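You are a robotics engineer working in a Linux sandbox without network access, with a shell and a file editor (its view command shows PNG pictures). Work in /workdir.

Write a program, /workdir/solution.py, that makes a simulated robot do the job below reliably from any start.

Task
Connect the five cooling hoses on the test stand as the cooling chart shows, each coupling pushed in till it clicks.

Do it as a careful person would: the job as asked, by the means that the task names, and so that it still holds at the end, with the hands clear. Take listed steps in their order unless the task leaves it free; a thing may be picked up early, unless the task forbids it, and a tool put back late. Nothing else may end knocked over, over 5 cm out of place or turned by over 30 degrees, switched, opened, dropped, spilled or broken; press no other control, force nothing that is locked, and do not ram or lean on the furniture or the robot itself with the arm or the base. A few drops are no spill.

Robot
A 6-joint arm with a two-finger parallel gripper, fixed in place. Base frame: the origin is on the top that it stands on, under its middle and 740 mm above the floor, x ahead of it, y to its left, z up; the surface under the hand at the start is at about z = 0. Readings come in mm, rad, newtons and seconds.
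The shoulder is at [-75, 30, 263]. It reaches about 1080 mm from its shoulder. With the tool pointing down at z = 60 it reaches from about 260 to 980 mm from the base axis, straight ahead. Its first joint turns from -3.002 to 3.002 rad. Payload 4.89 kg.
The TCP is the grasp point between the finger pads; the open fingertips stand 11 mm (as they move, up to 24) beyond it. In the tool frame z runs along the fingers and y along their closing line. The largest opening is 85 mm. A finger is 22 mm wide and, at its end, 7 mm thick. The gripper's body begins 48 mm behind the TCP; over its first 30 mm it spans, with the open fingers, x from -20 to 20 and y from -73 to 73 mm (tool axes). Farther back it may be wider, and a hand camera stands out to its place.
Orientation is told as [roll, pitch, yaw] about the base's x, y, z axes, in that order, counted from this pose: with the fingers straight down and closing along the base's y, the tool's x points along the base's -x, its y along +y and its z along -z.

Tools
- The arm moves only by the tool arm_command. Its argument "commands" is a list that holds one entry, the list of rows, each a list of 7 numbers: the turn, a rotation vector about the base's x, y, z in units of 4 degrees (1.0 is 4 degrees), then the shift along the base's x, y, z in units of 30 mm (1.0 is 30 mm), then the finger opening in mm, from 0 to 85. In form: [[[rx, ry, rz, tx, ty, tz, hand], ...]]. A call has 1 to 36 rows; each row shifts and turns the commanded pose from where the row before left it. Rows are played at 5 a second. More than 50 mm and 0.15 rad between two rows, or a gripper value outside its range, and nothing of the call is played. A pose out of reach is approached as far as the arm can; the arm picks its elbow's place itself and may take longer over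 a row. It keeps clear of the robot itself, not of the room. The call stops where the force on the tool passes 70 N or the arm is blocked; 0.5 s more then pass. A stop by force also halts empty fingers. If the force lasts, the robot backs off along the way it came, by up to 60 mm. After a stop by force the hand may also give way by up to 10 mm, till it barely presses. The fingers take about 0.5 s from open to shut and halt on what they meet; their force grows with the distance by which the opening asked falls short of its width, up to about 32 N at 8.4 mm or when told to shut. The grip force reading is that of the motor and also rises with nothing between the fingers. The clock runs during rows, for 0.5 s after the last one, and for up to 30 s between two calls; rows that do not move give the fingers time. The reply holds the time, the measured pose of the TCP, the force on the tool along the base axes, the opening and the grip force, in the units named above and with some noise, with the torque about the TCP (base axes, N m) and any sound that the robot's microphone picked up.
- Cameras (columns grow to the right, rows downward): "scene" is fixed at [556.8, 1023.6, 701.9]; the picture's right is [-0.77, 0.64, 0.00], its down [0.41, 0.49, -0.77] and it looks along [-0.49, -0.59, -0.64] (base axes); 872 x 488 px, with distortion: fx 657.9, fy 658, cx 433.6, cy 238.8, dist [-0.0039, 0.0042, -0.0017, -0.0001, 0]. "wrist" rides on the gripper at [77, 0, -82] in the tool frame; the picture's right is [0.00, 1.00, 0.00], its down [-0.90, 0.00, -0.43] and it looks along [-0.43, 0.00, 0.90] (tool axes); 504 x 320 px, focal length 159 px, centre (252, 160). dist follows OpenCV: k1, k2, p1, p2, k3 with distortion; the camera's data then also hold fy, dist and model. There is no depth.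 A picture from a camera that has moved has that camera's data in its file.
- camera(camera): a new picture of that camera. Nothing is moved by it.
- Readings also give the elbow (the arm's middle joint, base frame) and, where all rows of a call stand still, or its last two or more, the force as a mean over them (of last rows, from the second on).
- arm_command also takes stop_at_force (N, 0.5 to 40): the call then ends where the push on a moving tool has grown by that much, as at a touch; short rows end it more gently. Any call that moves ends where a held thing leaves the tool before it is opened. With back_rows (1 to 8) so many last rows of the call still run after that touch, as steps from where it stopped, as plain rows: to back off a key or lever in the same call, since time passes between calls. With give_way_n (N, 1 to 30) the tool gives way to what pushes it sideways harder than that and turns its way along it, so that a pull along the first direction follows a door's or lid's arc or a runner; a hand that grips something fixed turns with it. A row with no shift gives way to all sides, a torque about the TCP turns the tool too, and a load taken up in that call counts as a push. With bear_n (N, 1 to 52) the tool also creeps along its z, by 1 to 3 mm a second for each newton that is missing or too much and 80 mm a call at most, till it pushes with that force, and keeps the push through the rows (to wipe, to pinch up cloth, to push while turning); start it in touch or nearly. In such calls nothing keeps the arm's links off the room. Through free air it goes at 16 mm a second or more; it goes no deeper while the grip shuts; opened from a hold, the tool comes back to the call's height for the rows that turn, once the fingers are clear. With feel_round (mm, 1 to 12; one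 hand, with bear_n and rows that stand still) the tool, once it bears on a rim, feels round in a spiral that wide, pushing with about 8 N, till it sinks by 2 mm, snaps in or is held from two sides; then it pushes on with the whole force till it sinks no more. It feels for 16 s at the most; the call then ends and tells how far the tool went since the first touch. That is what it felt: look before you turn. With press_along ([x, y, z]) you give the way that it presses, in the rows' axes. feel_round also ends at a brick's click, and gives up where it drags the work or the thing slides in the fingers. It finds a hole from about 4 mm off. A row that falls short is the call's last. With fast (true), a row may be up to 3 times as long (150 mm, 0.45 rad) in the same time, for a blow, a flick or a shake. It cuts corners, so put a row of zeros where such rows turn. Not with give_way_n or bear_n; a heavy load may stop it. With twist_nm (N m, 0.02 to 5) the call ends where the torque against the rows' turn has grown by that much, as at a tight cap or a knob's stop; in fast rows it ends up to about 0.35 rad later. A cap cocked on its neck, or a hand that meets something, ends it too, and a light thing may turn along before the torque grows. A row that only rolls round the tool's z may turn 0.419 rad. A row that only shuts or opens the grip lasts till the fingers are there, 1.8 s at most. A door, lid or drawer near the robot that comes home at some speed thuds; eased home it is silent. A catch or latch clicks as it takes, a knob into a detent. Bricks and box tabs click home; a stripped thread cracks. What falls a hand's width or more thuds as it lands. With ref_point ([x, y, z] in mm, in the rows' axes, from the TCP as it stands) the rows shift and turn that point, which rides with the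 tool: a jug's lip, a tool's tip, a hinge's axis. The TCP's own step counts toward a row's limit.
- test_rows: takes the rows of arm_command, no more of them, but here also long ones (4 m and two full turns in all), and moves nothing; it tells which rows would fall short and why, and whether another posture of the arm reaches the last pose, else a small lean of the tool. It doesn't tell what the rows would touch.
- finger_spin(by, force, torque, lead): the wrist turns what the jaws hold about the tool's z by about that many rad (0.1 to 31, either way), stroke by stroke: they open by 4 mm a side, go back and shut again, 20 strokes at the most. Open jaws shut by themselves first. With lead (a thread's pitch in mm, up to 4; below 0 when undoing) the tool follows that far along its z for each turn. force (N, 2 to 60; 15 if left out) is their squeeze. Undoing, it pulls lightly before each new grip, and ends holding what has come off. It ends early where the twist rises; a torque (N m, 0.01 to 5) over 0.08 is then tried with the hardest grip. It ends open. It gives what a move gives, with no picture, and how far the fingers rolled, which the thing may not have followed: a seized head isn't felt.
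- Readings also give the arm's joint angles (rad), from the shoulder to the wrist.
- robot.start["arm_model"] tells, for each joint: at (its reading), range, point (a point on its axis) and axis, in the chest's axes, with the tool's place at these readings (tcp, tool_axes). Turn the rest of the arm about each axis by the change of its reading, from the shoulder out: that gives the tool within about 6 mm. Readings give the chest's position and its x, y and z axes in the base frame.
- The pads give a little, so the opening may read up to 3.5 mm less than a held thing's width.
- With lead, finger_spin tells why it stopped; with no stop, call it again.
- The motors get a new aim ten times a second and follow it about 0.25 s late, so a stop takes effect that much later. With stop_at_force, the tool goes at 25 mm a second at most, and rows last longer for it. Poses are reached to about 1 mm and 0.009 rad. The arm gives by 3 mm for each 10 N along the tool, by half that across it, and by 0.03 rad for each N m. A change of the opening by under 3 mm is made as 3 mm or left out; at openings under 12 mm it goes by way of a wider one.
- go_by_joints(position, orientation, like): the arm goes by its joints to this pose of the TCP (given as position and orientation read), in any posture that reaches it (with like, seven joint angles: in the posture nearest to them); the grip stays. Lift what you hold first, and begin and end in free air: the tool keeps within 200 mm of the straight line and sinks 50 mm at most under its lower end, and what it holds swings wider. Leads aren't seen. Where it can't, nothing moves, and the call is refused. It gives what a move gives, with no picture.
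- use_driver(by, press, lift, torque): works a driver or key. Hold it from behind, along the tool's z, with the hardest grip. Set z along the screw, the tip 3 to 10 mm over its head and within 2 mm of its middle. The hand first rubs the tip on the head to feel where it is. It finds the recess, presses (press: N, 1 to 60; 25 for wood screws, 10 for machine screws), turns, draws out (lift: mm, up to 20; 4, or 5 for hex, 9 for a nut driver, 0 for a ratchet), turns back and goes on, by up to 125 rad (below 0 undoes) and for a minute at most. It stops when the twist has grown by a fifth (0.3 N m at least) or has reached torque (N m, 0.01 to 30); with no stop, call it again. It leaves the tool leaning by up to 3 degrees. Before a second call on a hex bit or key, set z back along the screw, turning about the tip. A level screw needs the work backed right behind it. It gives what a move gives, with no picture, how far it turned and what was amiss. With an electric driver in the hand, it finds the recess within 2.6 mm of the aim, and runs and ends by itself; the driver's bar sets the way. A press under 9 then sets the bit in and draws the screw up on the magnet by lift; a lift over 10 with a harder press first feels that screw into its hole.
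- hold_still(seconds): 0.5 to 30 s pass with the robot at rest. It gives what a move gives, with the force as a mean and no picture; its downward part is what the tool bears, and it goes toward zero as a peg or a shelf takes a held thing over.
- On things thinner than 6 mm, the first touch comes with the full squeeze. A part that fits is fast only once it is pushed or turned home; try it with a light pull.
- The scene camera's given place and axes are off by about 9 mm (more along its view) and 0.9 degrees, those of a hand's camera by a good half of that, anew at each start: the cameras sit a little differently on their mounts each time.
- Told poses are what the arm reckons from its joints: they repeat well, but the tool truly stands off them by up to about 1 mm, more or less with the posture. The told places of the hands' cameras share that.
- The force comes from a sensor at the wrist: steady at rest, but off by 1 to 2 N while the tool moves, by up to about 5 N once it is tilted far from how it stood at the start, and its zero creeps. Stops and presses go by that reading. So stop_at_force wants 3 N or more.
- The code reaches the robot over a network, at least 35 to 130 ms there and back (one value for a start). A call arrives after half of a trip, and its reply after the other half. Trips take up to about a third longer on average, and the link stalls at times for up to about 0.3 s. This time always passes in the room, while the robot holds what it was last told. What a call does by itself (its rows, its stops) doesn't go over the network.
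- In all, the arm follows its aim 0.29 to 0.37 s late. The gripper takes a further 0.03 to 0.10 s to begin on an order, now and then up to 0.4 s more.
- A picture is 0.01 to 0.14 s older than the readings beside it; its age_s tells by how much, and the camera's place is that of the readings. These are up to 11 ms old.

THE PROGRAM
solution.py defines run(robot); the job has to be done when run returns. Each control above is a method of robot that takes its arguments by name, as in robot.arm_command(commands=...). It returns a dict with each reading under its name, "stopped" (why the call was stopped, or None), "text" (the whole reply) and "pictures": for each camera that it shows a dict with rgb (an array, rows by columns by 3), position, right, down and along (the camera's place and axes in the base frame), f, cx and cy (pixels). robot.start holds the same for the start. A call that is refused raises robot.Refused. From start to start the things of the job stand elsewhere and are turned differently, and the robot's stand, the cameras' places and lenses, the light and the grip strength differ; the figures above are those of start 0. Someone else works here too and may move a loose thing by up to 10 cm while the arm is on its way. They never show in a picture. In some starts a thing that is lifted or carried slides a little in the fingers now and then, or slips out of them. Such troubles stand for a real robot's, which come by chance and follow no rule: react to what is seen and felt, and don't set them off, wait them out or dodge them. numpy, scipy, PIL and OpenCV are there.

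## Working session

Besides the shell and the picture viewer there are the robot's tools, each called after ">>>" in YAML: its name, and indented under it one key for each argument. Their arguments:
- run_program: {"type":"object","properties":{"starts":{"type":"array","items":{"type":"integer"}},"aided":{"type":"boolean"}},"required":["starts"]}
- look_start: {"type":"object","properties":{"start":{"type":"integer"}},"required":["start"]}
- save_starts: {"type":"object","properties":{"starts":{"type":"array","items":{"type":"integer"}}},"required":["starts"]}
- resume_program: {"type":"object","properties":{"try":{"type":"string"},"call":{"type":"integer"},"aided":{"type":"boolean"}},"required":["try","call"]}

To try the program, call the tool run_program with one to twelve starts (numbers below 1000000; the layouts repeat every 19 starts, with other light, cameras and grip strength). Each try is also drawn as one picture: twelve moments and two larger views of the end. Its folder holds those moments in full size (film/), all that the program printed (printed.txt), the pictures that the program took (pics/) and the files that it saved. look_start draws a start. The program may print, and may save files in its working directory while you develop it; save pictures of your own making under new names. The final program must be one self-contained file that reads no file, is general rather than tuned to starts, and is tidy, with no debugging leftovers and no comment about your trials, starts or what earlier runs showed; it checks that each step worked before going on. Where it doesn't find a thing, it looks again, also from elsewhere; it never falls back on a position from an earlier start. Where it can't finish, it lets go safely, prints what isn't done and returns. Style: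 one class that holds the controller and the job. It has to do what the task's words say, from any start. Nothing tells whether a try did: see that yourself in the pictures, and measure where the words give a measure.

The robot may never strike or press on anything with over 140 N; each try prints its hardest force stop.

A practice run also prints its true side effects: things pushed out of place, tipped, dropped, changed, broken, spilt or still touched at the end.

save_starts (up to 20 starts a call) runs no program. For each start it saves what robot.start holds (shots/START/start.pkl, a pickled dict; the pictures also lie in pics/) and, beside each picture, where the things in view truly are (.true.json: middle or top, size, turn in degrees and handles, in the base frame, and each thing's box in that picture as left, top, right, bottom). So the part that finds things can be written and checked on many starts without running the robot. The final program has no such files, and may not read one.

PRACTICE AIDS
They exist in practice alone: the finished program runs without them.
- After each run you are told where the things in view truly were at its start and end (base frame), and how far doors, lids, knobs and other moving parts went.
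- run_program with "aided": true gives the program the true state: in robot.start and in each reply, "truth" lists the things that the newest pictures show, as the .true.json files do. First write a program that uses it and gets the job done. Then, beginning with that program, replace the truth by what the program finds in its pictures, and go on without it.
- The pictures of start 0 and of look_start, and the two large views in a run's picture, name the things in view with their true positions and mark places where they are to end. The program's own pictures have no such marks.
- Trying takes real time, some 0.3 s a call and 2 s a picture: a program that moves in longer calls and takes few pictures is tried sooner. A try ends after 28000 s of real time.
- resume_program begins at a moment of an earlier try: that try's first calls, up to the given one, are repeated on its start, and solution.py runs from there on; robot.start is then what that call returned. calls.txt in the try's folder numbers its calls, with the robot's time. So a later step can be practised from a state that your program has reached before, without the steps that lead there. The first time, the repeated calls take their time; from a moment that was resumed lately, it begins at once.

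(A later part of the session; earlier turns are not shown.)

```bash
cd /workdir; cat src/20_see.py; cat src/30_find.py
```

```text
    # ---------------------------------------------------------------- pictures

    def make_view(self, picture, wrist=True):
        rgb = np.asarray(picture["rgb"])
        told = np.column_stack([picture["right"], picture["down"], picture["along"]]).astype(float)
        view = Record(rgb=rgb, wrist=wrist, told=(np.array(picture["position"], float), told), focal=picture["f"],
                      centre=np.array([picture["cx"], picture["cy"]], float) - 0.5, maps=None,
                      tool=(self.position, self.rotation), free=np.ones(rgb.shape[:2], np.float32))
        self.place_camera(view, self.lens_fault if wrist else np.zeros(6))
        if wrist:
            self.mask_hand(view)
        return view

    @staticmethod
    def place_camera(view, fault):
        view.position = view.told[0] + view.told[1] @ fault[:3]
        view.rotation = view.told[1] @ turn(fault[3:])

    def mask_hand(self, view):
        boxes = self.hand_boxes(self.width)
        for box in boxes[boxes[:, 5] > -80]:
            corners = lattice(box[:2], box[2:4], np.maximum(box[4:], -75))
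            for side in (1, -1):
                pixels, _ = self.project(view, corners * (1, side, 1) @ self.rotation.T + self.position)
                cv2.fillConvexPoly(view.free, cv2.convexHull(np.round(pixels).astype(np.int32)), 0.0)

    def snap(self, camera="wrist"):
        return self.make_view(self.robot.camera(camera=camera)["pictures"][camera], camera == "wrist")

    @staticmethod
    def project(view, points):
        local = (points - view.position) @ view.rotation
        depth = local[..., 2]
        pixels = local[..., :2] / np.maximum(depth, 1.0)[..., None] * view.focal + view.centre
        return np.clip(pixels, -5000, 5000), depth

    def sample(self, view, image, points):
        """The values of an image where these points appear; zero outside it."""
        pixels = self.project(view, points)[0].astype(np.float32)
        flat = pixels.reshape(-1, 2)
        padded = np.vstack([flat, np.zeros((-len(flat) % 256, 2), np.float32)]).reshape(-1, 256, 2)
        values = cv2.remap(image, padded, None, cv2.INTER_LINEAR, borderMode=cv2.BORDER_CONSTANT)
        return values.reshape((-1,) + image.shape[2:])[:len(flat)].reshape(pixels.shape[:-1] + image.shape[2:])

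    def camera_pose(self, target, azimuth, elevation, distance, above=0.15):
        """The tool pose that shows a point from a direction; azimuth 0 is the stand's front.

        The point appears `above` rad over the picture's middle, clear of the fingers.
        """
        place, axes_on_tool = self.camera_on_tool
        azimuth += self.stand.yaw - np.pi / 2
        along = -heading(azimuth, elevation + above)
        camera = axes(along, heading(azimuth + np.pi / 2))
        rotation = camera @ axes_on_tool.T
        return target + distance * heading(azimuth, elevation) - rotation @ place, rotation

    def look(self, target, choices):
        """Takes a picture of a point from the first of these (azimuth, elevation, distance) that the arm can take."""
        for azimuth, elevation, distance in choices:
            poses = self.route(self.camera_pose(target, np.radians(azimuth), np.radians(elevation), distance))
            if poses is not None:
                self.move(poses + poses[-1:])
                return self.snap()
        return None

    # ---------------------------------------------------------------- finding the stand

    @staticmethod
    def tones(rgb):
        """Redness, yellowness and lightness, none of which changes its pattern with the exposure."""
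        r, g, b = np.moveaxis(np.log(rgb.astype(np.float32) + 12), -1, 0)
        return np.stack([1.5 * (r - g), g - b, 0.6 * g], -1)

    def stand_pattern(self, pitch):
        s, t = np.meshgrid(np.arange(-21, 439, 1.0), np.arange(-33, 25, 1.0))
        rgb = np.full(s.shape + (3,), 70.0, np.float32)
        for block, colour in enumerate(BLOCK_RGB):
            rgb[np.abs(s - 94 * block - 21) < 42] = colour
        across = np.abs(s[..., None] - PORT_S).min(-1)
        rgb[(across < 18.5) & (np.abs(t + 24.5) < 6.5)] = 190
        rgb[np.hypot(across, t) < 9] = 130
        rgb[np.hypot(across, t) < 4] = 30
        return self.tones(cv2.resize(rgb, None, fx=1 / pitch, fy=1 / pitch, interpolation=cv2.INTER_AREA))

    def match_stand(self, view, middle, span, yaws, pitch):
        """Slides the pattern of the blocks over a top view; returns the best likeness and the stand's pose."""
        pattern, image = self.stand_pattern(pitch), self.tones(cv2.GaussianBlur(view.rgb, (0, 0), 0.8))
        s, t = np.arange(-span - 230, span + 230, pitch), np.arange(-span - 30, span + 30, pitch)
        plane = np.stack(np.broadcast_arrays(s[None], t[:, None], 0.0), -1)
        best = (-1.0, None)
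        for yaw in yaws:
            rotation = turn(UP * yaw)
            points = plane @ rotation.T + (middle[0], middle[1], PORT_Z)
            pixels = self.project(view, points)[0].astype(np.float32)
            top = cv2.remap(image, pixels, None, cv2.INTER_LINEAR, borderMode=cv2.BORDER_REPLICATE)
            likeness = cv2.matchTemplate(top, pattern, cv2.TM_CCOEFF_NORMED)
            _, score, _, (column, row) = cv2.minMaxLoc(likeness)
            if score > best[0]:
                corner = points[row, column] * (1, 1, 0)
                best = (score, self.stand_at(corner + rotation @ (21.5 - pitch / 2, 33.5 - pitch / 2, 0), yaw))
        return best

    @staticmethod
    def stand_at(origin, yaw, top=PORT_Z):
        return Record(origin=np.array([origin[0], origin[1], 0.0]), yaw=yaw, rotation=turn(UP * yaw), top=top)

    def spot_stand(self, view):
        """Takes the stand's pose from a picture that shows most of it; tells whether it did."""
        ahead = view.position + view.rotation[:, 2] * min(view.position[2] / max(-view.rotation[2, 2], 0.05), 1000)
        score, stand = self.match_stand(view, ahead, 480, np.radians(np.arange(0, 360, 3)), 5.0)
        middle = stand.origin + stand.rotation[:, 0] * PORT_S.mean()
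        score, stand = self.match_stand(view, middle, 30, stand.yaw + np.radians(np.arange(-3, 3.1, 0.5)), 2.0)
        self.score = score
        if score < 0.5:
            return False
        self.stand = stand
        self.update_fixtures()
        return True

    def find_port(self, view, centre, span):
        """The pixel of the dark bore in its bright ring near a port's supposed place, or None."""
        steps = np.arange(-span - 8, span + 8.01, 0.5)
        points = centre + np.stack(np.broadcast_arrays(steps[None], steps[:, None], 0.0), -1)
        if np.linalg.norm(centre - view.position) > 300 or self.sample(view, view.free, points).min() < 0.99:
            return None
        patch = self.sample(view, view.rgb.min(2).astype(np.float32), points)
        radius = np.hypot(*np.meshgrid(np.arange(-8, 8.01, 0.5), np.arange(-8, 8.01, 0.5))).astype(np.float32)
        likeness = cv2.matchTemplate(patch, ramp(radius, 3.5, 5.5), cv2.TM_CCOEFF_NORMED, mask=(radius <= 8) * np.float32(1))
        likeness = cv2.resize(np.nan_to_num(likeness, posinf=0, neginf=0), None, fx=5, fy=5, interpolation=cv2.INTER_CUBIC)
        _, score, _, spot = cv2.minMaxLoc(likeness)
        offset = (np.array(spot) - 2) / 10 - span
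        return self.project(view, centre + np.append(offset, 0))[0] if score > 0.7 else None

    def calibrate(self, views):
        """Solves for the stand's pose and the hand camera's true seat from the ports in several pictures."""
        def adopt(values):
            self.stand, self.lens_fault = self.stand_at(values[:2], values[2], values[3]), values[4:]
            for view in views:
                self.place_camera(view, self.lens_fault)

        def misses(values):
            adopt(values)
            ports = [self.port(number) for number in range(10)]
            pixels = [self.project(view, ports[number])[0] - pixel for view, number, pixel in sightings]
            return np.concatenate(pixels + [(values[3:] - (PORT_Z, 0, 0, 0, 0, 0, 0)) / (0.6, 20, 20, 20, 0.03, 0.03, 0.03)])

        values = np.array([*self.stand.origin[:2], self.stand.yaw, self.stand.top, *self.lens_fault])
        for span in (14, 5, 3):
            sightings = [(view, number, self.find_port(view, self.port(number), span))
                         for view in views for number in range(10)]
            sightings = [sighting for sighting in sightings if sighting[2] is not None]
            if len(sightings) < 16:
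                return False
            fit = optimize.least_squares(misses, values, loss="soft_l1", f_scale=0.5, x_scale="jac")
            values = fit.x
            adopt(values)
        self.update_fixtures()
        self.cal = (len(sightings), np.median(np.abs(fit.fun)))
        return np.median(np.abs(fit.fun)) < 0.5

    # ---------------------------------------------------------------- the chart

    @staticmethod
    def chart_points(places, spots):
        """Where spots (across, up) of the chart's face are when it stands at (x, y, yaw, lean)."""
        places = np.asarray(places, float)[..., None, :]
        across, back = spots[:, 0], spots[:, 1] * np.cos(places[..., 3])
        cosine, sine = np.cos(places[..., 2]), np.sin(places[..., 2])
        x, y = places[..., 0] + across * cosine - back * sine, places[..., 1] + across * sine + back * cosine
        return np.stack(np.broadcast_arrays(x, y, 4 + spots[:, 1] * np.sin(places[..., 3])), -1)

    def spot_chart(self, view):
        """Finds the chart as a pale board with colour where its keys and dots are; tells whether it did."""
        rgb = view.rgb.astype(np.float32) * self.balance
        pale = np.log(rgb.min(2) + 12)
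        vivid = ramp(1 - (rgb.min(2) + 8) / (rgb.max(2) + 8), 0.35, 0.6) * ramp(rgb.max(2), 25, 60)
        half, height = CHART_SIZE[0] / 2, CHART_SIZE[1]
        rim = np.array([(u, v, 0, side) for u in np.linspace(-190, 190, 8) for v, side in ((0, -1), (height, 1))]
                       + [(side * half, v, side, 0) for v in np.linspace(20, 280, 6) for side in (-1, 1)])
        marks = np.vstack([CHART_KEYS, CHART_DOTS])

        def likeness(places, blur):
            sigma = max(blur * view.focal / np.linalg.norm(view.position - self.world([209, 300, 130])), 0.4)
            maps = cv2.GaussianBlur(np.dstack([pale, vivid]), (0, 0), sigma)
            inside, outside = [self.chart_points(places, rim[:, :2] + rim[:, 2:] * side * (3 + blur)) for side in (-1, 1)]
            seen = self.sample(view, view.free, inside) * self.sample(view, view.free, outside) > 0.99
            edge = self.sample(view, maps, inside)[..., 0] - self.sample(view, maps, outside)[..., 0]
            colour = self.sample(view, maps, self.chart_points(places, marks))[..., 1]
            return (np.clip(edge / 0.25, -1, 1) * seen).mean(-1) + colour.mean(-1)

        spots = lattice(np.arange(-50, 470, 10), np.arange(90, 400, 10), np.radians(np.arange(-48, 49, 4)), CHART_LEANS)
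        places = np.column_stack([self.world(spots[:, :3] * (1, 1, 0))[:, :2], spots[:, 2:] + (self.stand.yaw, 0)])
        for blur, step in ((6, 4.0), (3, 1.5), (1, 0.5)):
            scores = np.concatenate([likeness(part, blur) for part in np.array_split(places, 12)])
            places = places[np.argmax(scores)] + lattice(*[np.arange(-3, 4)] * 4) * step / (1, 1, 200, 200)
        scores = likeness(places, 1)
        self.score = scores.max()
        if scores.max() < 0.8:
            return False
        self.chart = places[np.argmax(scores)]
        self.update_fixtures()
        return True

    def read_chart(self, view):
        """Reads each port's colour off the diagram; tells whether that gave two ports for each hose."""
        patch = lattice([-2.5, 0, 2.5], [-2.5, 0, 2.5])
        rgb = view.rgb.astype(np.float32)
        paper = self.chart_points(self.chart, lattice(np.linspace(-180, 180, 25), np.linspace(10, 290, 25)))
        paper = self.sample(view, rgb, paper)
        paper = paper[(paper.min(1) > np.median(paper.min(1))) & (paper.max(1) < 250)]
        paper = np.median(paper, axis=0) if len(paper) > 20 else np.ones(3)
        names = []
        for dot in CHART_DOTS:
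            points = self.chart_points(self.chart, dot + patch)
            r, g, b = np.log(np.median(self.sample(view, rgb, points), axis=0) / paper + 1e-3)
            if self.sample(view, view.free, points).min() < 0.99:
                return False
            leads = {"blue": b - g, "green": g - max(r, b), "red": r - g - 0.2, "yellow": min(r, g) - b, "white": 0.22}
            names.append(max(leads, key=leads.get))
        self.names = names
        if any(names.count(colour) != 2 for colour in COLOURS):
            return False
        self.circuit = {colour: [port for port, name in enumerate(names) if name == colour] for colour in COLOURS}
        return True


    # ---------------------------------------------------------------- finding hoses and couplings

    def balance_white(self, views):
        """Takes the hand camera's colour cast from the white labels on the stand."""
        spots = self.world(lattice(np.add.outer(PORT_S, np.arange(-14, 15, 7)).ravel(), [-29.5, -19.5], [45]))
        rgb = np.vstack([self.sample(view, view.rgb * view.free[..., None], spots) for view in views])
        rgb = rgb[(rgb.max(1) < 250) & (rgb.min(1) > 20)]
        if len(rgb) > 20:
            rgb = rgb[rgb.min(1) >= np.percentile(rgb.min(1), 60)]
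            self.balance = np.median(rgb[:, 1:2] / rgb, axis=0).astype(np.float32)

    def find_edge(self, views):
        """Finds the bench's front edge, where its warm tone gives way to the floor."""
        across = np.arange(-70.0, -330.0, -2.0)
        spots = self.world(lattice(across, np.arange(0, 420, 10), [0])[:, [1, 0, 2]]).reshape(len(across), -1, 3)
        floor, seen = np.zeros((2, len(across)))
        for view in views:
            rgb, free = self.sample(view, view.rgb * self.balance, spots), self.sample(view, view.free, spots) > 0.99
            floor += (free & (rgb[..., 2] > 0.97 * rgb[..., 1])).sum(1)
            seen += free.sum(1)
        beyond = np.cumsum(((2 * floor - seen) / np.maximum(seen, 10))[::-1])[::-1]
        self.edge = across[np.argmax(beyond)] if beyond.max() > 3 else BENCH[2]

    @staticmethod
    def box_depth(origin, rays, box):
        """The depth at which each ray enters a box; infinite where it misses."""
        rays = np.where(np.abs(rays) < 1e-6, 1e-6, rays)
        low, high = [(np.float32(box[k::2] - origin)) / rays for k in (0, 1)]
        enter, leave = np.minimum(low, high), np.maximum(low, high)
        enter = np.maximum(np.maximum(enter[..., 0], enter[..., 1]), enter[..., 2])
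        leave = np.minimum(np.minimum(leave[..., 0], leave[..., 1]), leave[..., 2])
        return np.where((enter < leave) & (enter > 0), enter, np.inf)

    def backdrop(self, view):
        """How far each pixel sees, whether it would show the bare bench, and whether it would show a block."""
< truncated lines 262-285 >
...ianBlur(view.rgb * np.float32(self.balance), (0, 0), 0.6)
        total = rgb.sum(2) + 15
        redness, warmth = (rgb[..., 0] - rgb[..., 1]) / total, (rgb[..., 1] - rgb[..., 2]) / total
        bare = (bench * view.free > 0) & (warmth > 0.02) & (warmth < 0.11)
        level, tint = (np.median(total[bare]), np.median(warmth[bare])) if bare.sum() > 500 else (380, 0.06)
        light = total / level
        warm = ramp(warmth - 0.6 * np.maximum(redness - 0.1, 0), 0.10, 0.17) * ramp(redness, -0.10, -0.05)
        maps = {"blue": ramp(-warmth - 0.5 * redness, 0.10, 0.22),
                "yellow": warm * ramp(warmth - redness + 0.1 * np.clip(light - 0.9, 0, 0.5), 0.135, 0.185),
                "green": ramp(-redness, 0.05, 0.17) * ramp(warmth, 0.03, 0.08),
                "white": (ramp(tint - warmth + 0.02 * np.clip(light - 1, 0, 1), 0.022, 0.045) * ramp(light, 0.7, 1.0)
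                          * ramp(warmth, -0.05, -0.03) * ramp(-np.abs(redness), -0.08, -0.05)),
                "red": ramp(redness - 2 * np.abs(warmth), 0.04, 0.20)}
        maps["white"] *= 1 - cv2.dilate(maps["blue"], np.ones((5, 5)))
        brass = warm * ramp(redness - warmth - 0.04 * np.minimum(light - 1, 0), -0.225, -0.175)
        view.maps = np.float32(np.dstack([maps[colour] for colour in COLOURS] + [brass]))
        view.glare = np.float32(ramp(light, 1.35, 1.6))
        vague = {"white": 1 - bench, "yellow": np.maximum(blocks, charted), "red": np.maximum(blocks / 2, charted)}
        view.vague = np.dstack([vague.get(colour, charted) for colour in COLOURS] + [vague["yellow"]])

    def carve(self, views, points):
        """For each point and colour, how well all the pictures agree that there is something of that colour."""
        votes, weights, witnesses = np.zeros((3, len(points), BRASS + 1), np.float32)
        for view in views:
            self.classify(view)
            depth = (points - view.position) @ view.rotation[:, 2]
            free, limit = self.sample(view, np.dstack([view.free, view.depth]), points).T
            seen = np.flatnonzero((free > 0.99) & (depth < limit + 3) & (depth > 60))
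            if len(seen):
                maps, vague = self.sample(view, view.maps, points[seen]), self.sample(view, view.vague, points[seen])
                covered = (maps * (1 - vague)).max(1, keepdims=True) * (1 - maps)
                weight = (1 - 0.7 * vague * maps) * (1 - 0.7 * covered)
                votes[seen] += weight * np.log(0.95 * maps + 0.05)
                weights[seen] += weight
                witnesses[seen] += maps * (1 - vague)
        return np.exp(votes / np.maximum(weights, 1e-3)) * ramp(weights, 0.3, 0.6), witnesses

    def hull(self, views, box=BENCH):
        """Carves a grid over a box of the stand frame."""
        ranges = [np.arange(low, high, VOXEL) + VOXEL / 2 for low, high in zip(box[::2], box[1::2])]
        points = np.float32(self.world(lattice(*ranges)))
        shape = tuple(len(values) for values in ranges)
        agree, witnesses = np.zeros((2, len(points), BRASS + 1), np.float32)
        hinted = np.zeros(len(points), np.float32)
        for view in views:
            self.classify(view)
            hinted += self.sample(view, view.maps.max(2) * view.free, points)
        chosen = np.flatnonzero(hinted > 1.0)
        agree[chosen], witnesses[chosen] = self.carve(views, points[chosen])
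        return Record(points=points.reshape(shape + (3,)), agree=agree.reshape(shape + (-1,)),
                      sure=(agree * ramp(witnesses, 0.9, 1.5)).reshape(shape + (-1,)))

    def patch(self, view, colour, centre, axis):
        """The pixels round a coupling: their rays, what they show and how far they may be trusted."""
        self.classify(view)
        channel = COLOURS.index(colour)
        middle, depth = self.project(view, centre + 9 * axis)
        if depth < 60:
            return None
        size = np.linalg.norm(centre + 9 * axis - view.position) / depth * 46 * view.focal / depth
        window = tuple(slice(max(int(at - size), 0), max(int(at + size), 0)) for at in middle[::-1])
        rays, blur = unit(view.rays[window].reshape(-1, 3)), 1.2 * depth / view.focal
        near = np.max(self.cover(view.position, rays, centre, axis, blur, grow=5.0), axis=0) > 0.5
        near &= (view.free[window].ravel() > 0.99) & (view.depth[window].ravel() > depth - 8)
        if near.sum() < 30:
            return None
        maps, vague, glare = view.maps[window], view.vague[window], view.glare[window]
        own, pale = maps[..., channel], [COLOURS.index(name) for name in ("yellow", "white") if name != colour]
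        metal = np.maximum(maps[..., BRASS] * (1 - own), (maps * (1 - vague))[..., pale].max(2) * glare)
        body = ndimage.grey_closing(np.minimum(own + metal, 1), 4)
        foreign = np.delete(maps * (1 - vague), [channel, BRASS], axis=2).max(2)
        doubt = np.maximum(own * vague[..., channel], metal * vague[..., BRASS])
        shine = glare * (own if colour in ("white", "yellow") else 0)
        layers = {"own": own, "metal": body - own if colour != "yellow" else metal, "body": body, "shine": shine,
                  "doubt": doubt, "trust": 1 - 0.8 * foreign * (1 - maps[..., BRASS])}
        return Record(origin=view.position, rays=rays[near], blur=blur,
                      **{name: layer.ravel()[near] for name, layer in layers.items()})

    @staticmethod
    def cover(origin, rays, centre, axis, blur, grow=0.0):
        """How much of each ray's pixel the hose's stub, the sleeve, the nut and the stem each fill."""
        offset = origin - centre
        cosine = rays @ axis
        sine = np.sqrt(np.maximum(1 - cosine ** 2, 1e-3))
        miss = np.abs(rays @ np.cross(axis, offset)) / sine
        along = offset @ axis + cosine * (cosine * (offset @ axis) - rays @ offset) / sine ** 2
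        shares = []
        for start, end, radius in (STUB, SLEEVE, NUT, STEM):
            slack = np.sqrt(np.maximum((radius + grow) ** 2 - miss ** 2, 0)) * np.abs(cosine)
            start -= 10 * (start == STUB[0] and not grow)
            inside = np.minimum(along - start, end + 2.5 * grow * (end == STEM[1]) + grow - along) * sine + slack
            shares.append(ramp(radius + grow - miss, -blur, blur) * ramp(inside, -blur, blur))
        return shares

    def compare(self, patch, centre, axis):
        """What a coupling would show against what the patch shows: (drawn, seen, weight) for plastic, brass, both."""
        stub, sleeve, nut, stem = self.cover(patch.origin, patch.rays, centre, axis, patch.blur)
        plastic, metal = np.minimum(stub + sleeve, 1), np.minimum(nut + stem, 1)
        body = np.maximum(np.maximum(stub, stem), np.minimum(sleeve + nut, 1))
        plastic = plastic if (patch.origin - centre) @ axis < NUT[0] else body - metal
        plastic = np.clip(plastic, 0, body)
        metal = body - plastic
        weight = patch.trust * (1 - 0.85 * patch.doubt * (1 - body)) * (1 - 0.5 * patch.shine * metal)
        return np.array([[plastic, metal, body], [patch.own, patch.metal, patch.body], [weight, weight / 2, weight]])

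    @staticmethod
    def descend(misses, count, steps=7):
        """Least squares from zero for values in mm, by damped Gauss-Newton steps of limited length."""
        values = np.zeros(count)
        now = misses(values)
        for _ in range(steps):
            slopes = np.array([(misses(values + step) - now) / 0.3 for step in np.eye(count) * 0.3])
            step = -np.linalg.solve(slopes @ slopes.T + 0.02 * np.eye(count), slopes @ now)
            tries = [values + step * min(share, 3 / max(np.abs(step).max(), 1e-6)) for share in (0.4, 1.0, 2.0)]
            results = [misses(trial) for trial in tries]
            best = int(np.argmin([result @ result for result in results]))
            if results[best] @ results[best] > 0.999 * (now @ now):
                break
            values, now = tries[best], results[best]
        return values

    def overlap(self, patches, centre, axis):
        """From 0 to 1: how well a coupling's plastic, its brass and its outline all match the patches."""
        drawn, seen, weight = np.concatenate([self.compare(patch, centre, axis) for patch in patches], axis=2)
        shared = (weight * np.minimum(drawn, seen)).sum(1)
        scores = shared / np.maximum((weight * np.maximum(drawn, seen)).sum(1), 20)
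        scores[1] = shared[1] / max((weight[1] * drawn[1]).sum(), 20)
        return float(np.prod(scores) ** (2 / 3))

    @staticmethod
    def clearances(centre, axis):
        """How high the sleeve's end, the nut's end and the tip of a coupling are over the bench."""
        level = np.hypot(axis[0], axis[1])
        return centre[2] + axis[2] * np.array([SLEEVE[0], NUT[1], STEM[1] - 3.5]) - (7.5 * level, 7.5 * level, 3.5)

    def fit_coupling(self, views, colour, centre, axis, rounds=2):
        """Fits a coupling's place and direction to the pictures that show it best."""
        def placed(values):
            return centre + values[:3] - 6 * frame @ values[3:] / 20, unit(axis + frame @ values[3:] / 20)

        def misses(values):
            drawn, seen, weight = np.concatenate([self.compare(patch, *placed(values)) for patch in patches], axis=2)
            sunk = np.minimum(self.clearances(*placed(values)), 0)
            return np.concatenate([((drawn - seen) * weight).ravel(), 3 * sunk])

        score = 0.0
        for _ in range(rounds):
            patches = [self.patch(view, colour, centre, axis) for view in views]
            patches = sorted(filter(None, patches), key=lambda patch: patch.blur)[:4]
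            if len(patches) < 2:
                return Record(colour=colour, centre=centre, axis=axis, score=0.0)
            frame = axes(axis, np.cross(axis, (0.3, 0.2, 1)))[:, :2]
            centre, axis = placed(self.descend(misses, 5))
            score = self.overlap(patches, centre, axis)
            if score < 0.2:
                break
        return Record(colour=colour, centre=centre, axis=axis, score=score)

    def guesses(self, hull, colour):
        """Likely (centre, axis) of couplings in a hull: a thick piece of the colour with brass ahead of it."""
        channel = COLOURS.index(colour)
        own, brass = [ndimage.gaussian_filter((hull.agree[..., k] + hull.sure[..., k]) / 2, 0.9, mode="constant")
                      for k in (channel, BRASS)]
        rank = own * ndimage.maximum_filter(brass, 9) * (ndimage.maximum_filter(
            np.maximum(hull.sure[..., channel], hull.sure[..., BRASS]), 9) > 0.6)
        cells = np.argwhere(rank > 0.04)
        cells = cells[np.argsort(-rank[tuple(cells.T)])[:3000]]
        count = np.arange(300) + 0.5
        ways = heading(count * 2.39996, np.arcsin(count / 150 - 1)).T

        def along(volume, distance):
            spots = cells[:, None] + ways * distance / VOXEL
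            return ndimage.map_coordinates(volume, spots.reshape(-1, 3).T, order=1).reshape(spots.shape[:2])

        if not len(cells):
            return []
        fits = (own[tuple(cells.T)][:, None] * along(brass, 16) * (along(brass, 27) + 0.1) * (along(own, -16) + 0.05)
                * (1.05 - along(own, 17)))
        centres, found = np.float64(hull.points[tuple(cells.T)]), []
        while fits.max() > 0.002 and len(found) < 7:
            cell, way = np.unravel_index(np.argmax(fits), fits.shape)
            found.append((centres[cell], self.stand.rotation @ ways[way]))
            fits[np.ix_(np.linalg.norm(centres - centres[cell], axis=1) < 20, ways @ ways[way] > -0.2)] = 0
        return found

    def couplings(self, views, hull, colours):
        """The loose couplings of these hoses that the pictures show, the surest first."""
        taken = [self.port(number) + UP * height for number in self.plugged for height in (7, SEATED)]
        found = [self.fit_coupling(views, colour, centre, axis) for colour in colours
                 for centre, axis in self.guesses(hull, colour)
                 if all(np.linalg.norm(centre - spot) > 14 for spot in taken)]
        kept = []
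        for end in sorted(found, key=lambda end: -end.score):
            spots = [end.centre, end.centre + 16 * end.axis]
            rivals = [other for other in kept if other.colour == end.colour]
            if (end.score > 0.33 and len(rivals) < len(self.open_ports(end.colour))
                    and all(np.linalg.norm(end.centre - other.centre) > 45 for other in rivals)
                    and not (taken and spatial.distance.cdist(spots, taken).min() < 12)):
                kept.append(end)
                taken += spots
        return kept

    @staticmethod
    def hose_line(hull, colour):
        """Points along the middle of a hose, as far as the hull shows it."""
        sure = hull.sure[..., COLOURS.index(colour)]
        labels, _ = ndimage.label(ndimage.binary_dilation(sure > 0.45), np.ones((3, 3, 3)))
        sizes = np.bincount(labels[sure > 0.45], minlength=labels.max() + 1)
        chosen = (sure > 0.45) & (sizes[labels] >= 14)
        points, weights = np.float64(hull.points[chosen]), sure[chosen] ** 3
        if not len(points):
            return points
        tree = spatial.cKDTree(points)
        for _ in range(2):
            points = np.array([np.average(tree.data[near], axis=0, weights=weights[near])
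                               for near in tree.query_ball_point(points, 9.5)])
        return points[np.unique(np.round(points / 2.5), axis=0, return_index=True)[1]]

    def map_hoses(self, views, colours, box=BENCH):
        """Notes where the hoses run inside a box, and where the loose couplings of some of them are."""
        def inside(points):
            local = self.on_stand(points)
            return ((local > box[::2]) & (local < box[1::2])).all(-1)

        hull = self.hull(views, box)
        for colour, points in self.lines.items():
            self.lines[colour] = np.vstack([points[~inside(points)], self.hose_line(hull, colour)])
        found = self.couplings(views, hull, colours)
        self.ends = found + [end for end in self.ends if end.colour not in colours and not self.is_done(end.colour)]
        return found

    def burden(self, colour):
        """How many other loose hoses lie on top of this one."""
        def between_couplings(name):
            points = self.lines[name]
            for end in self.ends:
                points = points[np.linalg.norm(points - end.centre, axis=1) > 20]
            return points

        own, count = between_couplings(colour), 0
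        for other in COLOURS:
            points = between_couplings(other)
            if other != colour and len(self.open_ports(other)) == 2 and len(own) and len(points):
                distance = spatial.distance.cdist(own[:, :2], points[:, :2])
                if distance.min() < 9:
                    near = distance < distance.min() + 14
                    count += points[near.any(0), 2].mean() > own[near.any(1), 2].mean() + 2
        return count
```

```bash
cd /workdir; cat src/40_hand.py; cat src/90_job.py; cat dev/wrap.py; cat dev/u.py; cat dev/off.py; cat dev/viz.py
```

```text
    # ---------------------------------------------------------------- taking a coupling

    @staticmethod
    def holding(grip, centre, axis, side):
        """The tool pose at which the held coupling has this centre and axis, with the hand on the given side of it."""
        rotation = axes(axis, side) @ axes(grip.axis, np.cross(grip.axis, (0, 1, 0))).T
        return centre - rotation @ grip.centre, rotation

    @staticmethod
    def backed_off(pose, distance):
        return pose[0] - distance * pose[1][:, 2], pose[1]

    def grasp_poses(self, end):
        """Ways to have a sleeve between the pads, just behind the nut, with the fingertips clear of the bench."""
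        shut = self.hand_boxes(15.0)
        frame = axes(end.axis, UP + 0.3 * self.front())
        for roll in np.radians([0] + [sign * k for k in (6, 12, 20, *range(30, 181, 15)) for sign in (1, -1)]):
            side = frame @ heading(roll)
            for slant in np.radians([86, 80, 74, 66, 58]):
                axis = np.array([-np.sin(slant), 0, np.cos(slant)])
                for depth in (8.0, 6.0, 4.5, 3.2, 2.2, 1.2, 0.3):
                    grip = Record(colour=end.colour, axis=axis, centre=np.array([-11, 0, 23.7 - depth]) - 7.5 * axis)
                    pose = self.holding(grip, end.centre, end.axis, side)
                    heights = self.heights(pose, shut)
                    if heights[0] > 0.9 and heights[1:].min() > 2 and heights[4:].min() > 12:
                        yield Record(grip=grip, pose=pose, side=side, slant=slant, depth=depth)
                        break

    def plan_grasp(self, end, near=None):
        """The roomiest good grasp of a coupling, or None. With `near`, only grasps much like that one count."""
        def within(things, reach):
            return things[np.linalg.norm(things[:, :3] - end.centre, axis=1) < reach]

        solids, loose = within(self.solids(), 420), within(self.loose_things(end), 300)
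        upright = turn(unit(np.cross(end.axis, -UP)) * np.arccos(np.clip(-end.axis[2], -1, 1)))
        options = []
        for grasp in self.grasp_poses(end):
            if near is not None and np.linalg.norm(turn_between(near.pose[1], grasp.pose[1])) > 0.3:
                continue
            twist = np.arccos(np.clip(upright @ grasp.side @ self.front(), -1, 1))
            flaws = (1.2 * max(3.2 - grasp.depth, 0) + 6 * abs(grasp.slant - 1.35) + 1.5 * twist * (end.axis[2] < -0.5)
                     + 3 * abs(grasp.pose[1][2, 1]))
            options.append((flaws, grasp))
        best = None
        for flaws, grasp in sorted(options, key=lambda option: option[0]):
            if (best is not None and flaws > best.cost) or self.solve(grasp.pose) is None:
                continue
            for opening, offset in ((32, 0), (26, 0), (26, 2.5), (26, -2.5), (22, 0), (32, 5.5), (32, -5.5)):
                pose = (grasp.pose[0] + offset * grasp.pose[1][:, 1], grasp.pose[1])
                boxes, way = self.hand_boxes(opening), [self.backed_off(pose, back) for back in (0, 12, 30, 60)]
                swept = boxes.copy()
                swept[0, 2] = 0
                room = min(self.gap(step, boxes, solids) for step in way)
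                if room < 1.5 or self.heights(pose, boxes).min() < 0.6:
                    continue
                play = min(self.gap(step, swept, loose) for step in way)
                cost = (flaws + max(5 - room, 0) + 1.2 * max(3 - play, 0)
                        + 0.5 * max(7 - (opening - 17) / 2 + abs(offset), 0) + 0.15 * abs(offset))
                if (best is None or cost < best.cost) and self.passable(way[::3], 1.0, 0.0, solids):
                    best = Record(**{**vars(grasp), "pose": pose}, opening=opening, cost=cost, play=play, end=end)
        return best

    def look_closely(self, grasp):
        """Measures the coupling afresh, from aside and from just before the grasp, and returns the grasp to make."""
        end = grasp.end
        ready = next((pose for pose in (self.backed_off(grasp.pose, back) for back in (55, 75, 100, 130))
                      if self.passable([pose], obstacles=self.obstacles(end))), None)
        if ready is None:
            raise Setback(f"no room for the hand before the {end.colour} coupling")
        self.opening = 45.0
        views = []
        for swing in ((0.55, 0, 0), (-0.55, 0, 0), (0, 0.5, 0), (0, -0.5, 0), (0.35, 0, 0), (-0.35, 0, 0)):
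            spin = turn(ready[1] @ swing)
            aside = self.backed_off((end.centre + spin @ (ready[0] - end.centre), spin @ ready[1]), 10)
            poses = self.route(aside) if len(views) < 2 else None
            if poses is not None:
                self.move(poses + poses[-1:])
                views.append(self.snap())
        self.opening = float(grasp.opening)
        poses = self.route(ready, end)
        if poses is None:
            raise Setback(f"no clear way to the {end.colour} coupling")
        self.move(poses + poses[-1:])
        views.append(self.snap())
        seen = self.fit_coupling(views, end.colour, end.centre, end.axis, rounds=3)
        last = self.patch(views[-1], end.colour, seen.centre, seen.axis)
        self.dbg('close', seen, last and self.overlap([last], seen.centre, seen.axis))  #DBG
        if seen.score < 0.3 or last is None or self.overlap([last], seen.centre, seen.axis) < 0.2:
            raise Setback(f"the {end.colour} coupling is not where it was seen")
        end.centre, end.axis = seen.centre, seen.axis
        better = self.plan_grasp(end, grasp)
        if better is None:
            raise Setback(f"no room to take the {end.colour} coupling")
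        return better

    def take(self, grasp):
        """Closes the fingers on a coupling."""
        colour = grasp.grip.colour
        self.opening = float(grasp.opening)
        self.move([self.backed_off(grasp.pose, 45), self.backed_off(grasp.pose, 24)])
        start = self.aim
        if self.play(self.line(start, grasp.pose, step=3.0), stop_at_force=6):
            short = np.linalg.norm(self.position - grasp.pose[0])
            if short > 2.0:
                self.play([start])
                raise Setback(f"the fingers met something {short:.0f} mm before the {colour} coupling")
        self.set_opening(0)
        self.held = grasp.grip
        self.dbg('taken', grasp.cost, grasp.play, grasp.opening, np.degrees(grasp.slant), grasp.depth, self.width, self.position - grasp.pose[0])  #DBG
        self.lines[colour] = np.zeros((0, 3))
        self.ends = [end for end in self.ends if end.colour != colour]
        if not 13.0 < self.width < 18.3:
            self.let_go()
            raise Setback(f"the fingers did not close on the {colour} coupling alone")

    def let_go(self):
        """Opens the fingers a little and draws them straight back."""
        self.held = None
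        self.set_opening(max(self.width + 11, 26))
        self.play(self.line(self.aim, self.backed_off(self.aim, 30), step=10.0)
                  + self.line(self.backed_off(self.aim, 30), self.backed_off(self.aim, 75), step=25.0))

    def in_hand(self):
        """Where the held coupling is: (centre, axis, the side that the hand is on)."""
        position, rotation = self.aim
        axis = rotation @ self.held.axis
        return position + rotation @ self.held.centre, axis, np.cross(axis, rotation[:, 1])

    def carry(self, poses):
        """Moves with a coupling in the fingers, and fails if it is lost on the way."""
        stopped = self.play(poses)
        if self.width < 12.5:
            colour, self.held = self.held.colour, None
            raise Setback(f"the {colour} coupling slipped out of the fingers")
        if stopped or np.linalg.norm(self.position - self.aim[0]) > 5:
            self.aim = (self.position, self.rotation)
            raise Setback(f"carrying ended early ({stopped or 'the arm fell short'})")

    def eased(self, poses, step=24.0):
        """The way through these poses with a gentle start and stop, so that a hanging hose hardly swings."""
        fine = [poses[0]] + self.polyline(poses, step=step / 12, angle=0.1 / 12, about=self.held.centre)
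        count = int(np.ceil(len(fine) / 12 * 1.3)) + 2
        pace = np.cumsum(np.minimum(np.sin(np.pi * (np.arange(count) + 0.5) / count) * 2.2, 1))
        return [fine[int(round(share))] for share in pace / pace[-1] * (len(fine) - 1)]

    # ---------------------------------------------------------------- bringing it to its port

    def front(self):
        return -self.stand.rotation[:, 1]

    def over_port(self, number, side, height, before=0.0):
        """The pose with the held coupling upright and its tip this high over a port, or that far in front of it."""
        centre = self.port(number) + UP * (STEM[1] + height) + before * self.front()
        return self.holding(self.held, centre, -UP, side)

    def side_for(self, number, way):
        """From which side the hand can plug into a port; it leans away from where the hose runs (way: +1 or -1)."""
        solids = self.solids()
        for yaw in sorted(np.arange(-48, 49, 8), key=lambda yaw: abs(yaw + 7 * way)):
            side = turn(UP * np.radians(yaw)) @ self.front()
            poses = [self.over_port(number, side, *place) for place in ((25, 70), (8, 0), (-13, 0))]
            room = min(self.gap(pose, self.hand_boxes(27), solids) for pose in poses + [self.backed_off(poses[-1], 40)])
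            if room > 2 and self.passable(poses, 2.0, 18.0, solids) and self.reachable(poses, hop=True):
                return side
        raise Setback(f"the hand cannot get at {PORT_NAMES[number]}")

    def landing(self, colour, number, way):
        """A clear spot in front of the stand, toward the hose's other port, on which to stand its free end."""
        spots = lattice(PORT_S[number] + way * np.arange(70, 200, 8), np.arange(-175, -85, 6), [0])
        span = np.hypot(spots[:, 0] - PORT_S[number], spots[:, 1])
        things = np.vstack([self.loose_things(), self.mount])
        room = spatial.distance.cdist(self.world(spots)[:, :2], things[:, :2]) - things[:, 3]
        mount = room[:, -len(self.mount):].min(1)
        merit = (np.minimum(room.min(1), 22) - np.abs(span - 0.53 * HOSE_LENGTH[colour]) / 2.5
                 - np.abs(spots[:, 1] + 115) / 5 - np.maximum(self.edge + 55 - spots[:, 1], 0)
                 - np.maximum(110 - mount, 0) / 2)
        return self.world(spots[np.argmax(merit)])

    def crossing(self, start, goal):
        """Waypoints from start to goal for the tip of a hanging hose, and how high it has to hang on that way."""
        things = np.vstack([balls(self.world(box_skin((-36, 454, -40, 50, 0, 62), 20)), 0), self.arches(),
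                            self.loose_things()])
        (s0, t0, _), (s1, t1, _) = self.on_stand(start), self.on_stand(goal)
        options = []
        for points in [[(s0, t0), (s1, t1)]] + [[(s0, t0), (s, t0), (s, t1), (s1, t1)] for s in range(60, 480, 40)]:
            points = self.world(np.column_stack([points, np.zeros(len(points))]))
            track = np.vstack([np.linspace(a, b, 20) for a, b in zip(points, points[1:])])
            near = spatial.distance.cdist(things[:, :2], track[:, :2]).min(1) < 40 + things[:, 3]
            height = (things[near, 2] + things[near, 3]).max(initial=0) + 25
            options.append((height + 0.15 * np.linalg.norm(np.diff(points, axis=0), axis=1).sum(), height, points))
        return min(options, key=lambda option: option[0])[1:]

    def bring_first_end(self, middle, number, way):
        """Lifts the hose clear, stands its free end on the bench in front, and brings the held end before its port."""
        colour, length = self.held.colour, HOSE_LENGTH[self.held.colour]
        centre, axis, side = self.in_hand()
        self.carry(self.eased([self.aim, self.holding(self.held, centre + 40 * unit(UP + side), axis, side)], 14.0))
        final, spot = self.side_for(number, way), self.landing(colour, number, way)
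        along = way * self.stand.rotation[:, 0]
        lean = turn(np.cross(UP, along) * HANG_LEAN)
        height, track = self.crossing(middle, spot)
        level = unit(axis * (1, 1, 0))
        poses = [self.aim, self.holding(self.held, track[0] + HANG_OUT * level + UP * (length + 20 + height),
                                        level, UP)]
        poses += [self.holding(self.held, point - HANG_OUT * along + UP * (length + HANG_EXTRA + height),
                               -lean @ UP, lean @ final) for point in track[1:]]
        hanging = poses[-1]
        down = [hanging, (hanging[0] - UP * (height + 15), hanging[1]), self.over_port(number, final, 45, 75)]
        poses, down = self.eased(poses), self.eased(down, 16.0)
        if not self.passable(poses + down, 5.0, 15.0, self.solids()):
            raise Setback(f"no clear way to carry the {colour} hose")
        self.free_end[colour] = spot
        self.carry(poses + [hanging] * 5)
        self.dbg('hang', self.in_hand()[0], spot, height, pic=True)  #DBG
        self.carry(down)
        self.dbg('landed', self.on_stand(spot), pic=True)  #DBG
        return final

    def bring_second_end(self, number, way):
        """Carries the free end along the front of the stand to its port."""
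        centre, axis, side = self.in_hand()
        s, t, _ = self.on_stand(centre)
        clear = np.array([centre[0], centre[1], max(centre[2] + 30, 70 if t < -65 else 130)])
        self.carry(self.eased([self.aim, self.holding(self.held, clear, axis, side)], 14.0))
        final = self.side_for(number, way)
        before = self.over_port(number, final, 20, 75)
        for height in (0, 130, 170, 210):
            poses = [self.aim] + [(p + UP * max(height - p[2], 0), r) for p, r in (self.aim, before)] + [before]
            poses = self.eased(poses, 20.0)
            if self.passable(poses, 4.0, 10.0, self.solids()):
                self.carry(poses)
                return final
        raise Setback(f"no clear way to carry the {self.held.colour} hose")

    # ---------------------------------------------------------------- plugging it in

    def depth_in(self, number):
        """How far the held coupling's tip is below the mouth of a port."""
        tip = self.position + self.rotation @ (self.held.centre + STEM[1] * self.held.axis)
        return self.port(number)[2] - tip[2]

    def plug(self, number, side):
        """Pushes the held coupling into a port till it clicks, and lets go."""
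        colour = self.held.colour
        self.carry(self.eased([self.aim, self.over_port(number, side, 9, 35), self.over_port(number, side, 6)], 14.0))
        self.carry([self.aim] * 3)
        self.dbg('hover', self.snap() and self.in_hand()[0] + 13.5 * self.in_hand()[1], self.width)  #DBG
        idle, self.heard = self.force, ""
        self.play(self.line(self.aim, self.over_port(number, side, -8), step=1.4), stop_at_force=7)
        self.dbg('touch', self.depth_in(number), self.force - idle)  #DBG
        for _ in range(12):
            push = self.force - idle
            if "snap" in self.heard or push[2] > 40:
                break
            self.play([(self.aim[0] + 0.1 * push * (1, 1, 0) - 2 * UP, self.aim[1])])
            self.dbg('push', self.depth_in(number), self.force - idle, self.heard, self.width)  #DBG
        self.play([(self.aim[0] + (self.force - idle) * (0.1, 0.1, 0.15), self.aim[1])])
        self.dbg('eased', self.depth_in(number), self.force - idle, self.heard)  #DBG
        if "snap" not in self.heard:
            self.play([(self.aim[0] + 22 * UP, self.aim[1])])
            raise Setback(f"the {colour} coupling did not click into {PORT_NAMES[number]}")
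        self.plugged[number] = colour
        self.let_go()

    # ---------------------------------------------------------------- the job

    def open_ports(self, colour):
        return [number for number in self.circuit[colour] if number not in self.plugged]

    def is_done(self, colour):
        return not self.open_ports(colour)

    def look_at(self, s, t, azimuth, elevation, distance, z=0.0):
        """A picture of a place in the stand frame, from about this direction, or None."""
        return self.look(self.world([s, t, z]),
                         [(azimuth * share, elevation + tilt, distance + back) for back in (0, 40, 90)
                          for share, tilt in ((1, 0), (1, -10 if elevation > 60 else 10), (0.5, 0))])

    def get_bearings(self):
        """Finds the stand and the chart, calibrates the hand camera on the ports and reads the chart."""
        start = self.robot.start["pictures"]
        wrist = self.make_view(start["wrist"])
        self.camera_on_tool = (self.rotation.T @ (wrist.position - self.position), self.rotation.T @ wrist.rotation)
        scene = self.make_view(start["scene"], False)
        self.spot_stand(scene)
        self.spot_chart(scene)
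        self.read_chart(scene)
        self.move(self.line(self.aim, (self.position + UP * max(0, 380 - self.position[2]), self.rotation)))
        view = self.look_at(209, 20, 0, 45, 400, 80)
        self.spot_stand(view)
        self.spot_chart(view)
        views = [self.look_at(s, 0, azimuth, elevation, 180, PORT_Z) for s, azimuth, elevation
                 in ((330, -45, 60), (330, 0, 80), (90, 0, 80), (90, 45, 60), (150, 80, 80), (330, 80, 80))]
        views = [view for view in views if view]
        self.calibrate(views)
        self.balance_white(views)
        view = self.look(self.chart_points(self.chart, np.array([[0, 130.0]]))[0], [(0, 35, 380), (0, 45, 420)])
        self.dbg('chart', self.spot_chart(view), self.read_chart(view), self.circuit)  #DBG

    def survey(self, colours):
        """Pictures the bench and finds the loose couplings of these hoses."""
        behind = any(not len(self.lines[colour]) or (self.on_stand(self.lines[colour])[:, 1] > -30).any()
                     for colour in colours)
        places = [(330, -130, 0, 75, 250), (90, -130, 0, 75, 250), (130, -110, -15, 45, 280), (300, -110, 15, 45, 280)]
        if behind:
            places += [(330, 100, 0, 80, 270), (90, 100, 0, 80, 270)]
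        self.opening = WIDE
        views = [view for view in (self.look_at(*place) for place in places) if view]
        self.find_edge(views)
        self.ends = []
        return self.map_hoses(views, colours)

    def first_end(self, colours):
        """Picks a hose that lies free and plugs in one of its ends."""
        ends = self.survey(colours)
        self.dbg('ends', [(e.colour, round(e.score, 2), self.on_stand(e.centre).round()) for e in ends], {c: self.burden(c) for c in colours})  #DBG
        options = []
        for end in ends:
            grasp = self.plan_grasp(end)
            self.dbg(' option', end.colour, self.on_stand(end.centre).round(), grasp and (round(grasp.cost, 1), round(grasp.play, 1)))  #DBG
            if grasp is not None:
                behind = self.on_stand(end.centre)[1] > 0
                trouble = sum(np.linalg.norm(end.centre - spot) < 15 for spot in self.mishaps)
                options.append((grasp.cost + 20 * self.burden(end.colour) - 8 * behind + 6 * (end.colour == "white")
                                + 20 * max(0.5 - end.score, 0) + 8 * trouble, grasp))
        if not options:
            raise Setback("found no coupling that can be taken")
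        grasp = min(options, key=lambda option: option[0])[1]
        colour = grasp.end.colour
        middle = self.lines[colour].mean(0) if len(self.lines[colour]) else grasp.end.centre - 150 * grasp.end.axis
        way = 1 if grasp.end.axis @ self.stand.rotation[:, 0] < 0 else -1
        number = self.circuit[colour][way < 0]
        self.mishaps.append(grasp.end.centre)
        self.take(self.look_closely(grasp))
        self.plug(number, self.bring_first_end(middle, number, way))

    def second_end(self, colour):
        """Finds the free end of a hose whose other end is home, and plugs it in."""
        number = self.open_ports(colour)[0]
        s, t, _ = self.on_stand(self.free_end[colour])
        self.opening = WIDE
        views = [self.look_at(s, t, azimuth, elevation, 230, 30) for azimuth, elevation in ((-30, 40), (0, 65), (30, 40))]
        ends = self.map_hoses([view for view in views if view], [colour], (s - 200, s + 200, BENCH[2], -20, 0, 200))
        ends = ends or self.survey([colour])
        self.dbg('free end', [(e.colour, round(e.score, 2), self.on_stand(e.centre).round(), e.axis @ self.stand.rotation) for e in ends], pic=True)  #DBG
        if not ends:
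            raise Setback(f"did not find the free end of the {colour} hose")
        self.free_end[colour] = ends[0].centre * (1, 1, 0)
        grasp = self.plan_grasp(ends[0])
        if grasp is None:
            raise Setback(f"no room to take the free end of the {colour} hose")
        self.take(self.look_closely(grasp))
        self.plug(number, self.bring_second_end(number, 1 if number == self.circuit[colour][0] else -1))

    def work(self):
        self.get_bearings()
        setbacks = 0
        while setbacks < 4:
            waiting = [colour for colour in COLOURS if not self.is_done(colour)]
            begun = [colour for colour in waiting if len(self.open_ports(colour)) == 1]
            if not waiting:
                break
            try:
                self.second_end(begun[0]) if begun else self.first_end(waiting)
            except Setback as setback:
                setbacks += 1
                print("Trying again:", setback)
                if self.held is not None:
                    self.let_go()
        self.dbg('end', self.plugged, pic=True)  #DBG
        self.look_at(209, 0, 0, 40, 380, 80)


def run(robot):
    HoseJob(robot).work()


_run = run
class _Spy:
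    def __init__(s, robot):
        s._r = robot; s.start = robot.start; s.Refused = robot.Refused; s.log = [dict(robot.start, _call='start')]; s.truth = robot.start.get('truth'); s.n = 0
        s.last = robot.start
    def __getattr__(s, name):
        def call(**k):
            s.n += 1
            o = getattr(s._r, name)(**k)
            if 'position' in o: s.last = o
            s.log.append(dict(o, _call=name, _args=k, _n=s.n, _last={q: s.last[q] for q in ('position', 'orientation', 'width', 'time', 'joint angles', 'force', 'text')}))
            if o.get('truth') is not None: s.truth = o['truth']
            return o
        return call
def _dbg(self, tag, *a, pic=False):
    r = self.robot
    if pic and hasattr(r, 'n'): r.camera(camera='scene'); r.log[-1]['_tag'] = tag
    tr = ''
    if getattr(r, 'truth', None) and tag in ('close', 'hover', 'hang', 'landed', 'free end'):
        col = a[0].colour if tag == 'close' else (self.held.colour if self.held else (a[0][0][0] if a[0] else 'x'))
        tr = [(t['centre'], t['tilt']) for t in r.truth if t['name'] == col + ' coupling']
        if tag == 'close':
            e = a[0]; a = (e.colour, round(e.score, 2), e.centre + 13.5 * e.axis, 'tilt', np.degrees(np.arccos(abs(e.axis[2])))) + a[1:]
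    f = lambda x: round(float(x), 2) if isinstance(x, (float, np.floating)) else x
    print(f"[{getattr(r, 'n', 0)}]", tag, *map(f, a), tr)
HoseJob.dbg = _dbg
def run(robot):
    import pickle
    np.set_printoptions(precision=2, suppress=True, linewidth=200)
    spy = _Spy(robot)
    try:
        _run(spy)
    finally:
        pickle.dump(spy.log, open('log.pkl', 'wb'))
import pickle,cv2,numpy as np,json,glob,os
from scipy.spatial.transform import Rotation as Rot
def rundir(run,start=None):
    return sorted(glob.glob(f'/workdir/runs/{int(run):03d}_start{"*" if start is None else start}'))[0]
def load(run,start=None):
    return pickle.load(open(rundir(run,start)+'/log.pkl','rb'))
def pics(L,c='wrist'): return [dict(o['pictures'][c],_last=o.get('_last',o),_n=o.get('_n',0),truth=o.get('truth')) for o in L if c in o.get('pictures',{})]
def camR(p): return np.column_stack([p['right'],p['down'],p['along']])
def ray(p,u,v):
    d=camR(p)@np.array([(u-p['cx'])/p['f'],(v-p['cy'])/p['f'],1]); return d/np.linalg.norm(d)
def proj(p,X):
    q=(np.asarray(X,float)-p['position'])@camR(p); return np.stack([q[...,0]/q[...,2]*p['f']+p['cx'],q[...,1]/q[...,2]*p['f']+p['cy']],-1)
def sheet(ims,cols,path,scale=1,labels=None):
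    ims=[cv2.resize(np.ascontiguousarray(i[...,::-1]),None,fx=scale,fy=scale,interpolation=cv2.INTER_CUBIC if scale>1 else cv2.INTER_AREA) for i in ims]
    h=max(i.shape[0] for i in ims);w=max(i.shape[1] for i in ims)
    rows=(len(ims)+cols-1)//cols
    out=np.zeros((h*rows,w*cols,3),np.uint8)
    for k,i in enumerate(ims):
        cv2.putText(i,str(labels[k] if labels else k),(4,18),0,0.6,(255,0,255),2)
        out[k//cols*h:k//cols*h+i.shape[0],k%cols*w:k%cols*w+i.shape[1]]=i
    cv2.imwrite(path,out)
import sys,time; sys.path.insert(0,'/workdir/dev')
from u import *
from core import *
np.set_printoptions(precision=2, suppress=True, linewidth=200)
S=pickle.load(open('/workdir/dev/surv.pkl','rb'))
def job(s):
    d=S[s]; j=HoseJob(Record(start=d['start'])); j.stand=d['stand']; j.lens_fault=d['fault']; j.chart=np.append(d['chart'][:3],np.radians(60)) if getattr(j,'LEAN4',1) else d['chart']
    V=[]
    for p in d['P']:
        j.note(p['_last']); V.append(j.make_view(p))
    return j,V,d['truth']
from core import *
def tile(j,v,c,half=28,scale=4):
    j.classify(v)
    px=j.project(v,c.centre+9*c.axis)[0]; x,y=px.round().astype(int)
    cc=np.array([(0,80,255),(255,230,0),(0,200,0),(255,255,255),(255,0,0),(150,80,0)])
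    m=(np.clip((v.maps*(1-.6*v.vague))@cc,0,255)*v.free[...,None]+(1-v.free[...,None])*40).astype(np.uint8)
    M=np.array([[scale,0,-(x-half)*scale+(scale-1)/2],[0,scale,-(y-half)*scale+(scale-1)/2]],float); n=2*half*scale
    uu,vv=np.meshgrid((np.arange(n)-(scale-1)/2)/scale+x-half,(np.arange(n)-(scale-1)/2)/scale+y-half)
    rays=unit(np.dstack([(uu-v.centre[0])/v.focal,(vv-v.centre[1])/v.focal,np.ones_like(uu)])@v.rotation.T).reshape(-1,3)
    cov=j.cover(v.position,rays,c.centre,c.axis,.1); out=[]
    for im in (v.rgb,m):
        t=cv2.warpAffine(np.ascontiguousarray(im),M,(n,n),flags=cv2.INTER_LINEAR)
        for k in cov:
            cs,_=cv2.findContours((k.reshape(n,n)>.5).astype(np.uint8),cv2.RETR_LIST,cv2.CHAIN_APPROX_NONE); cv2.drawContours(t,cs,-1,(255,0,255),1)
        out.append(t)
    return out
```

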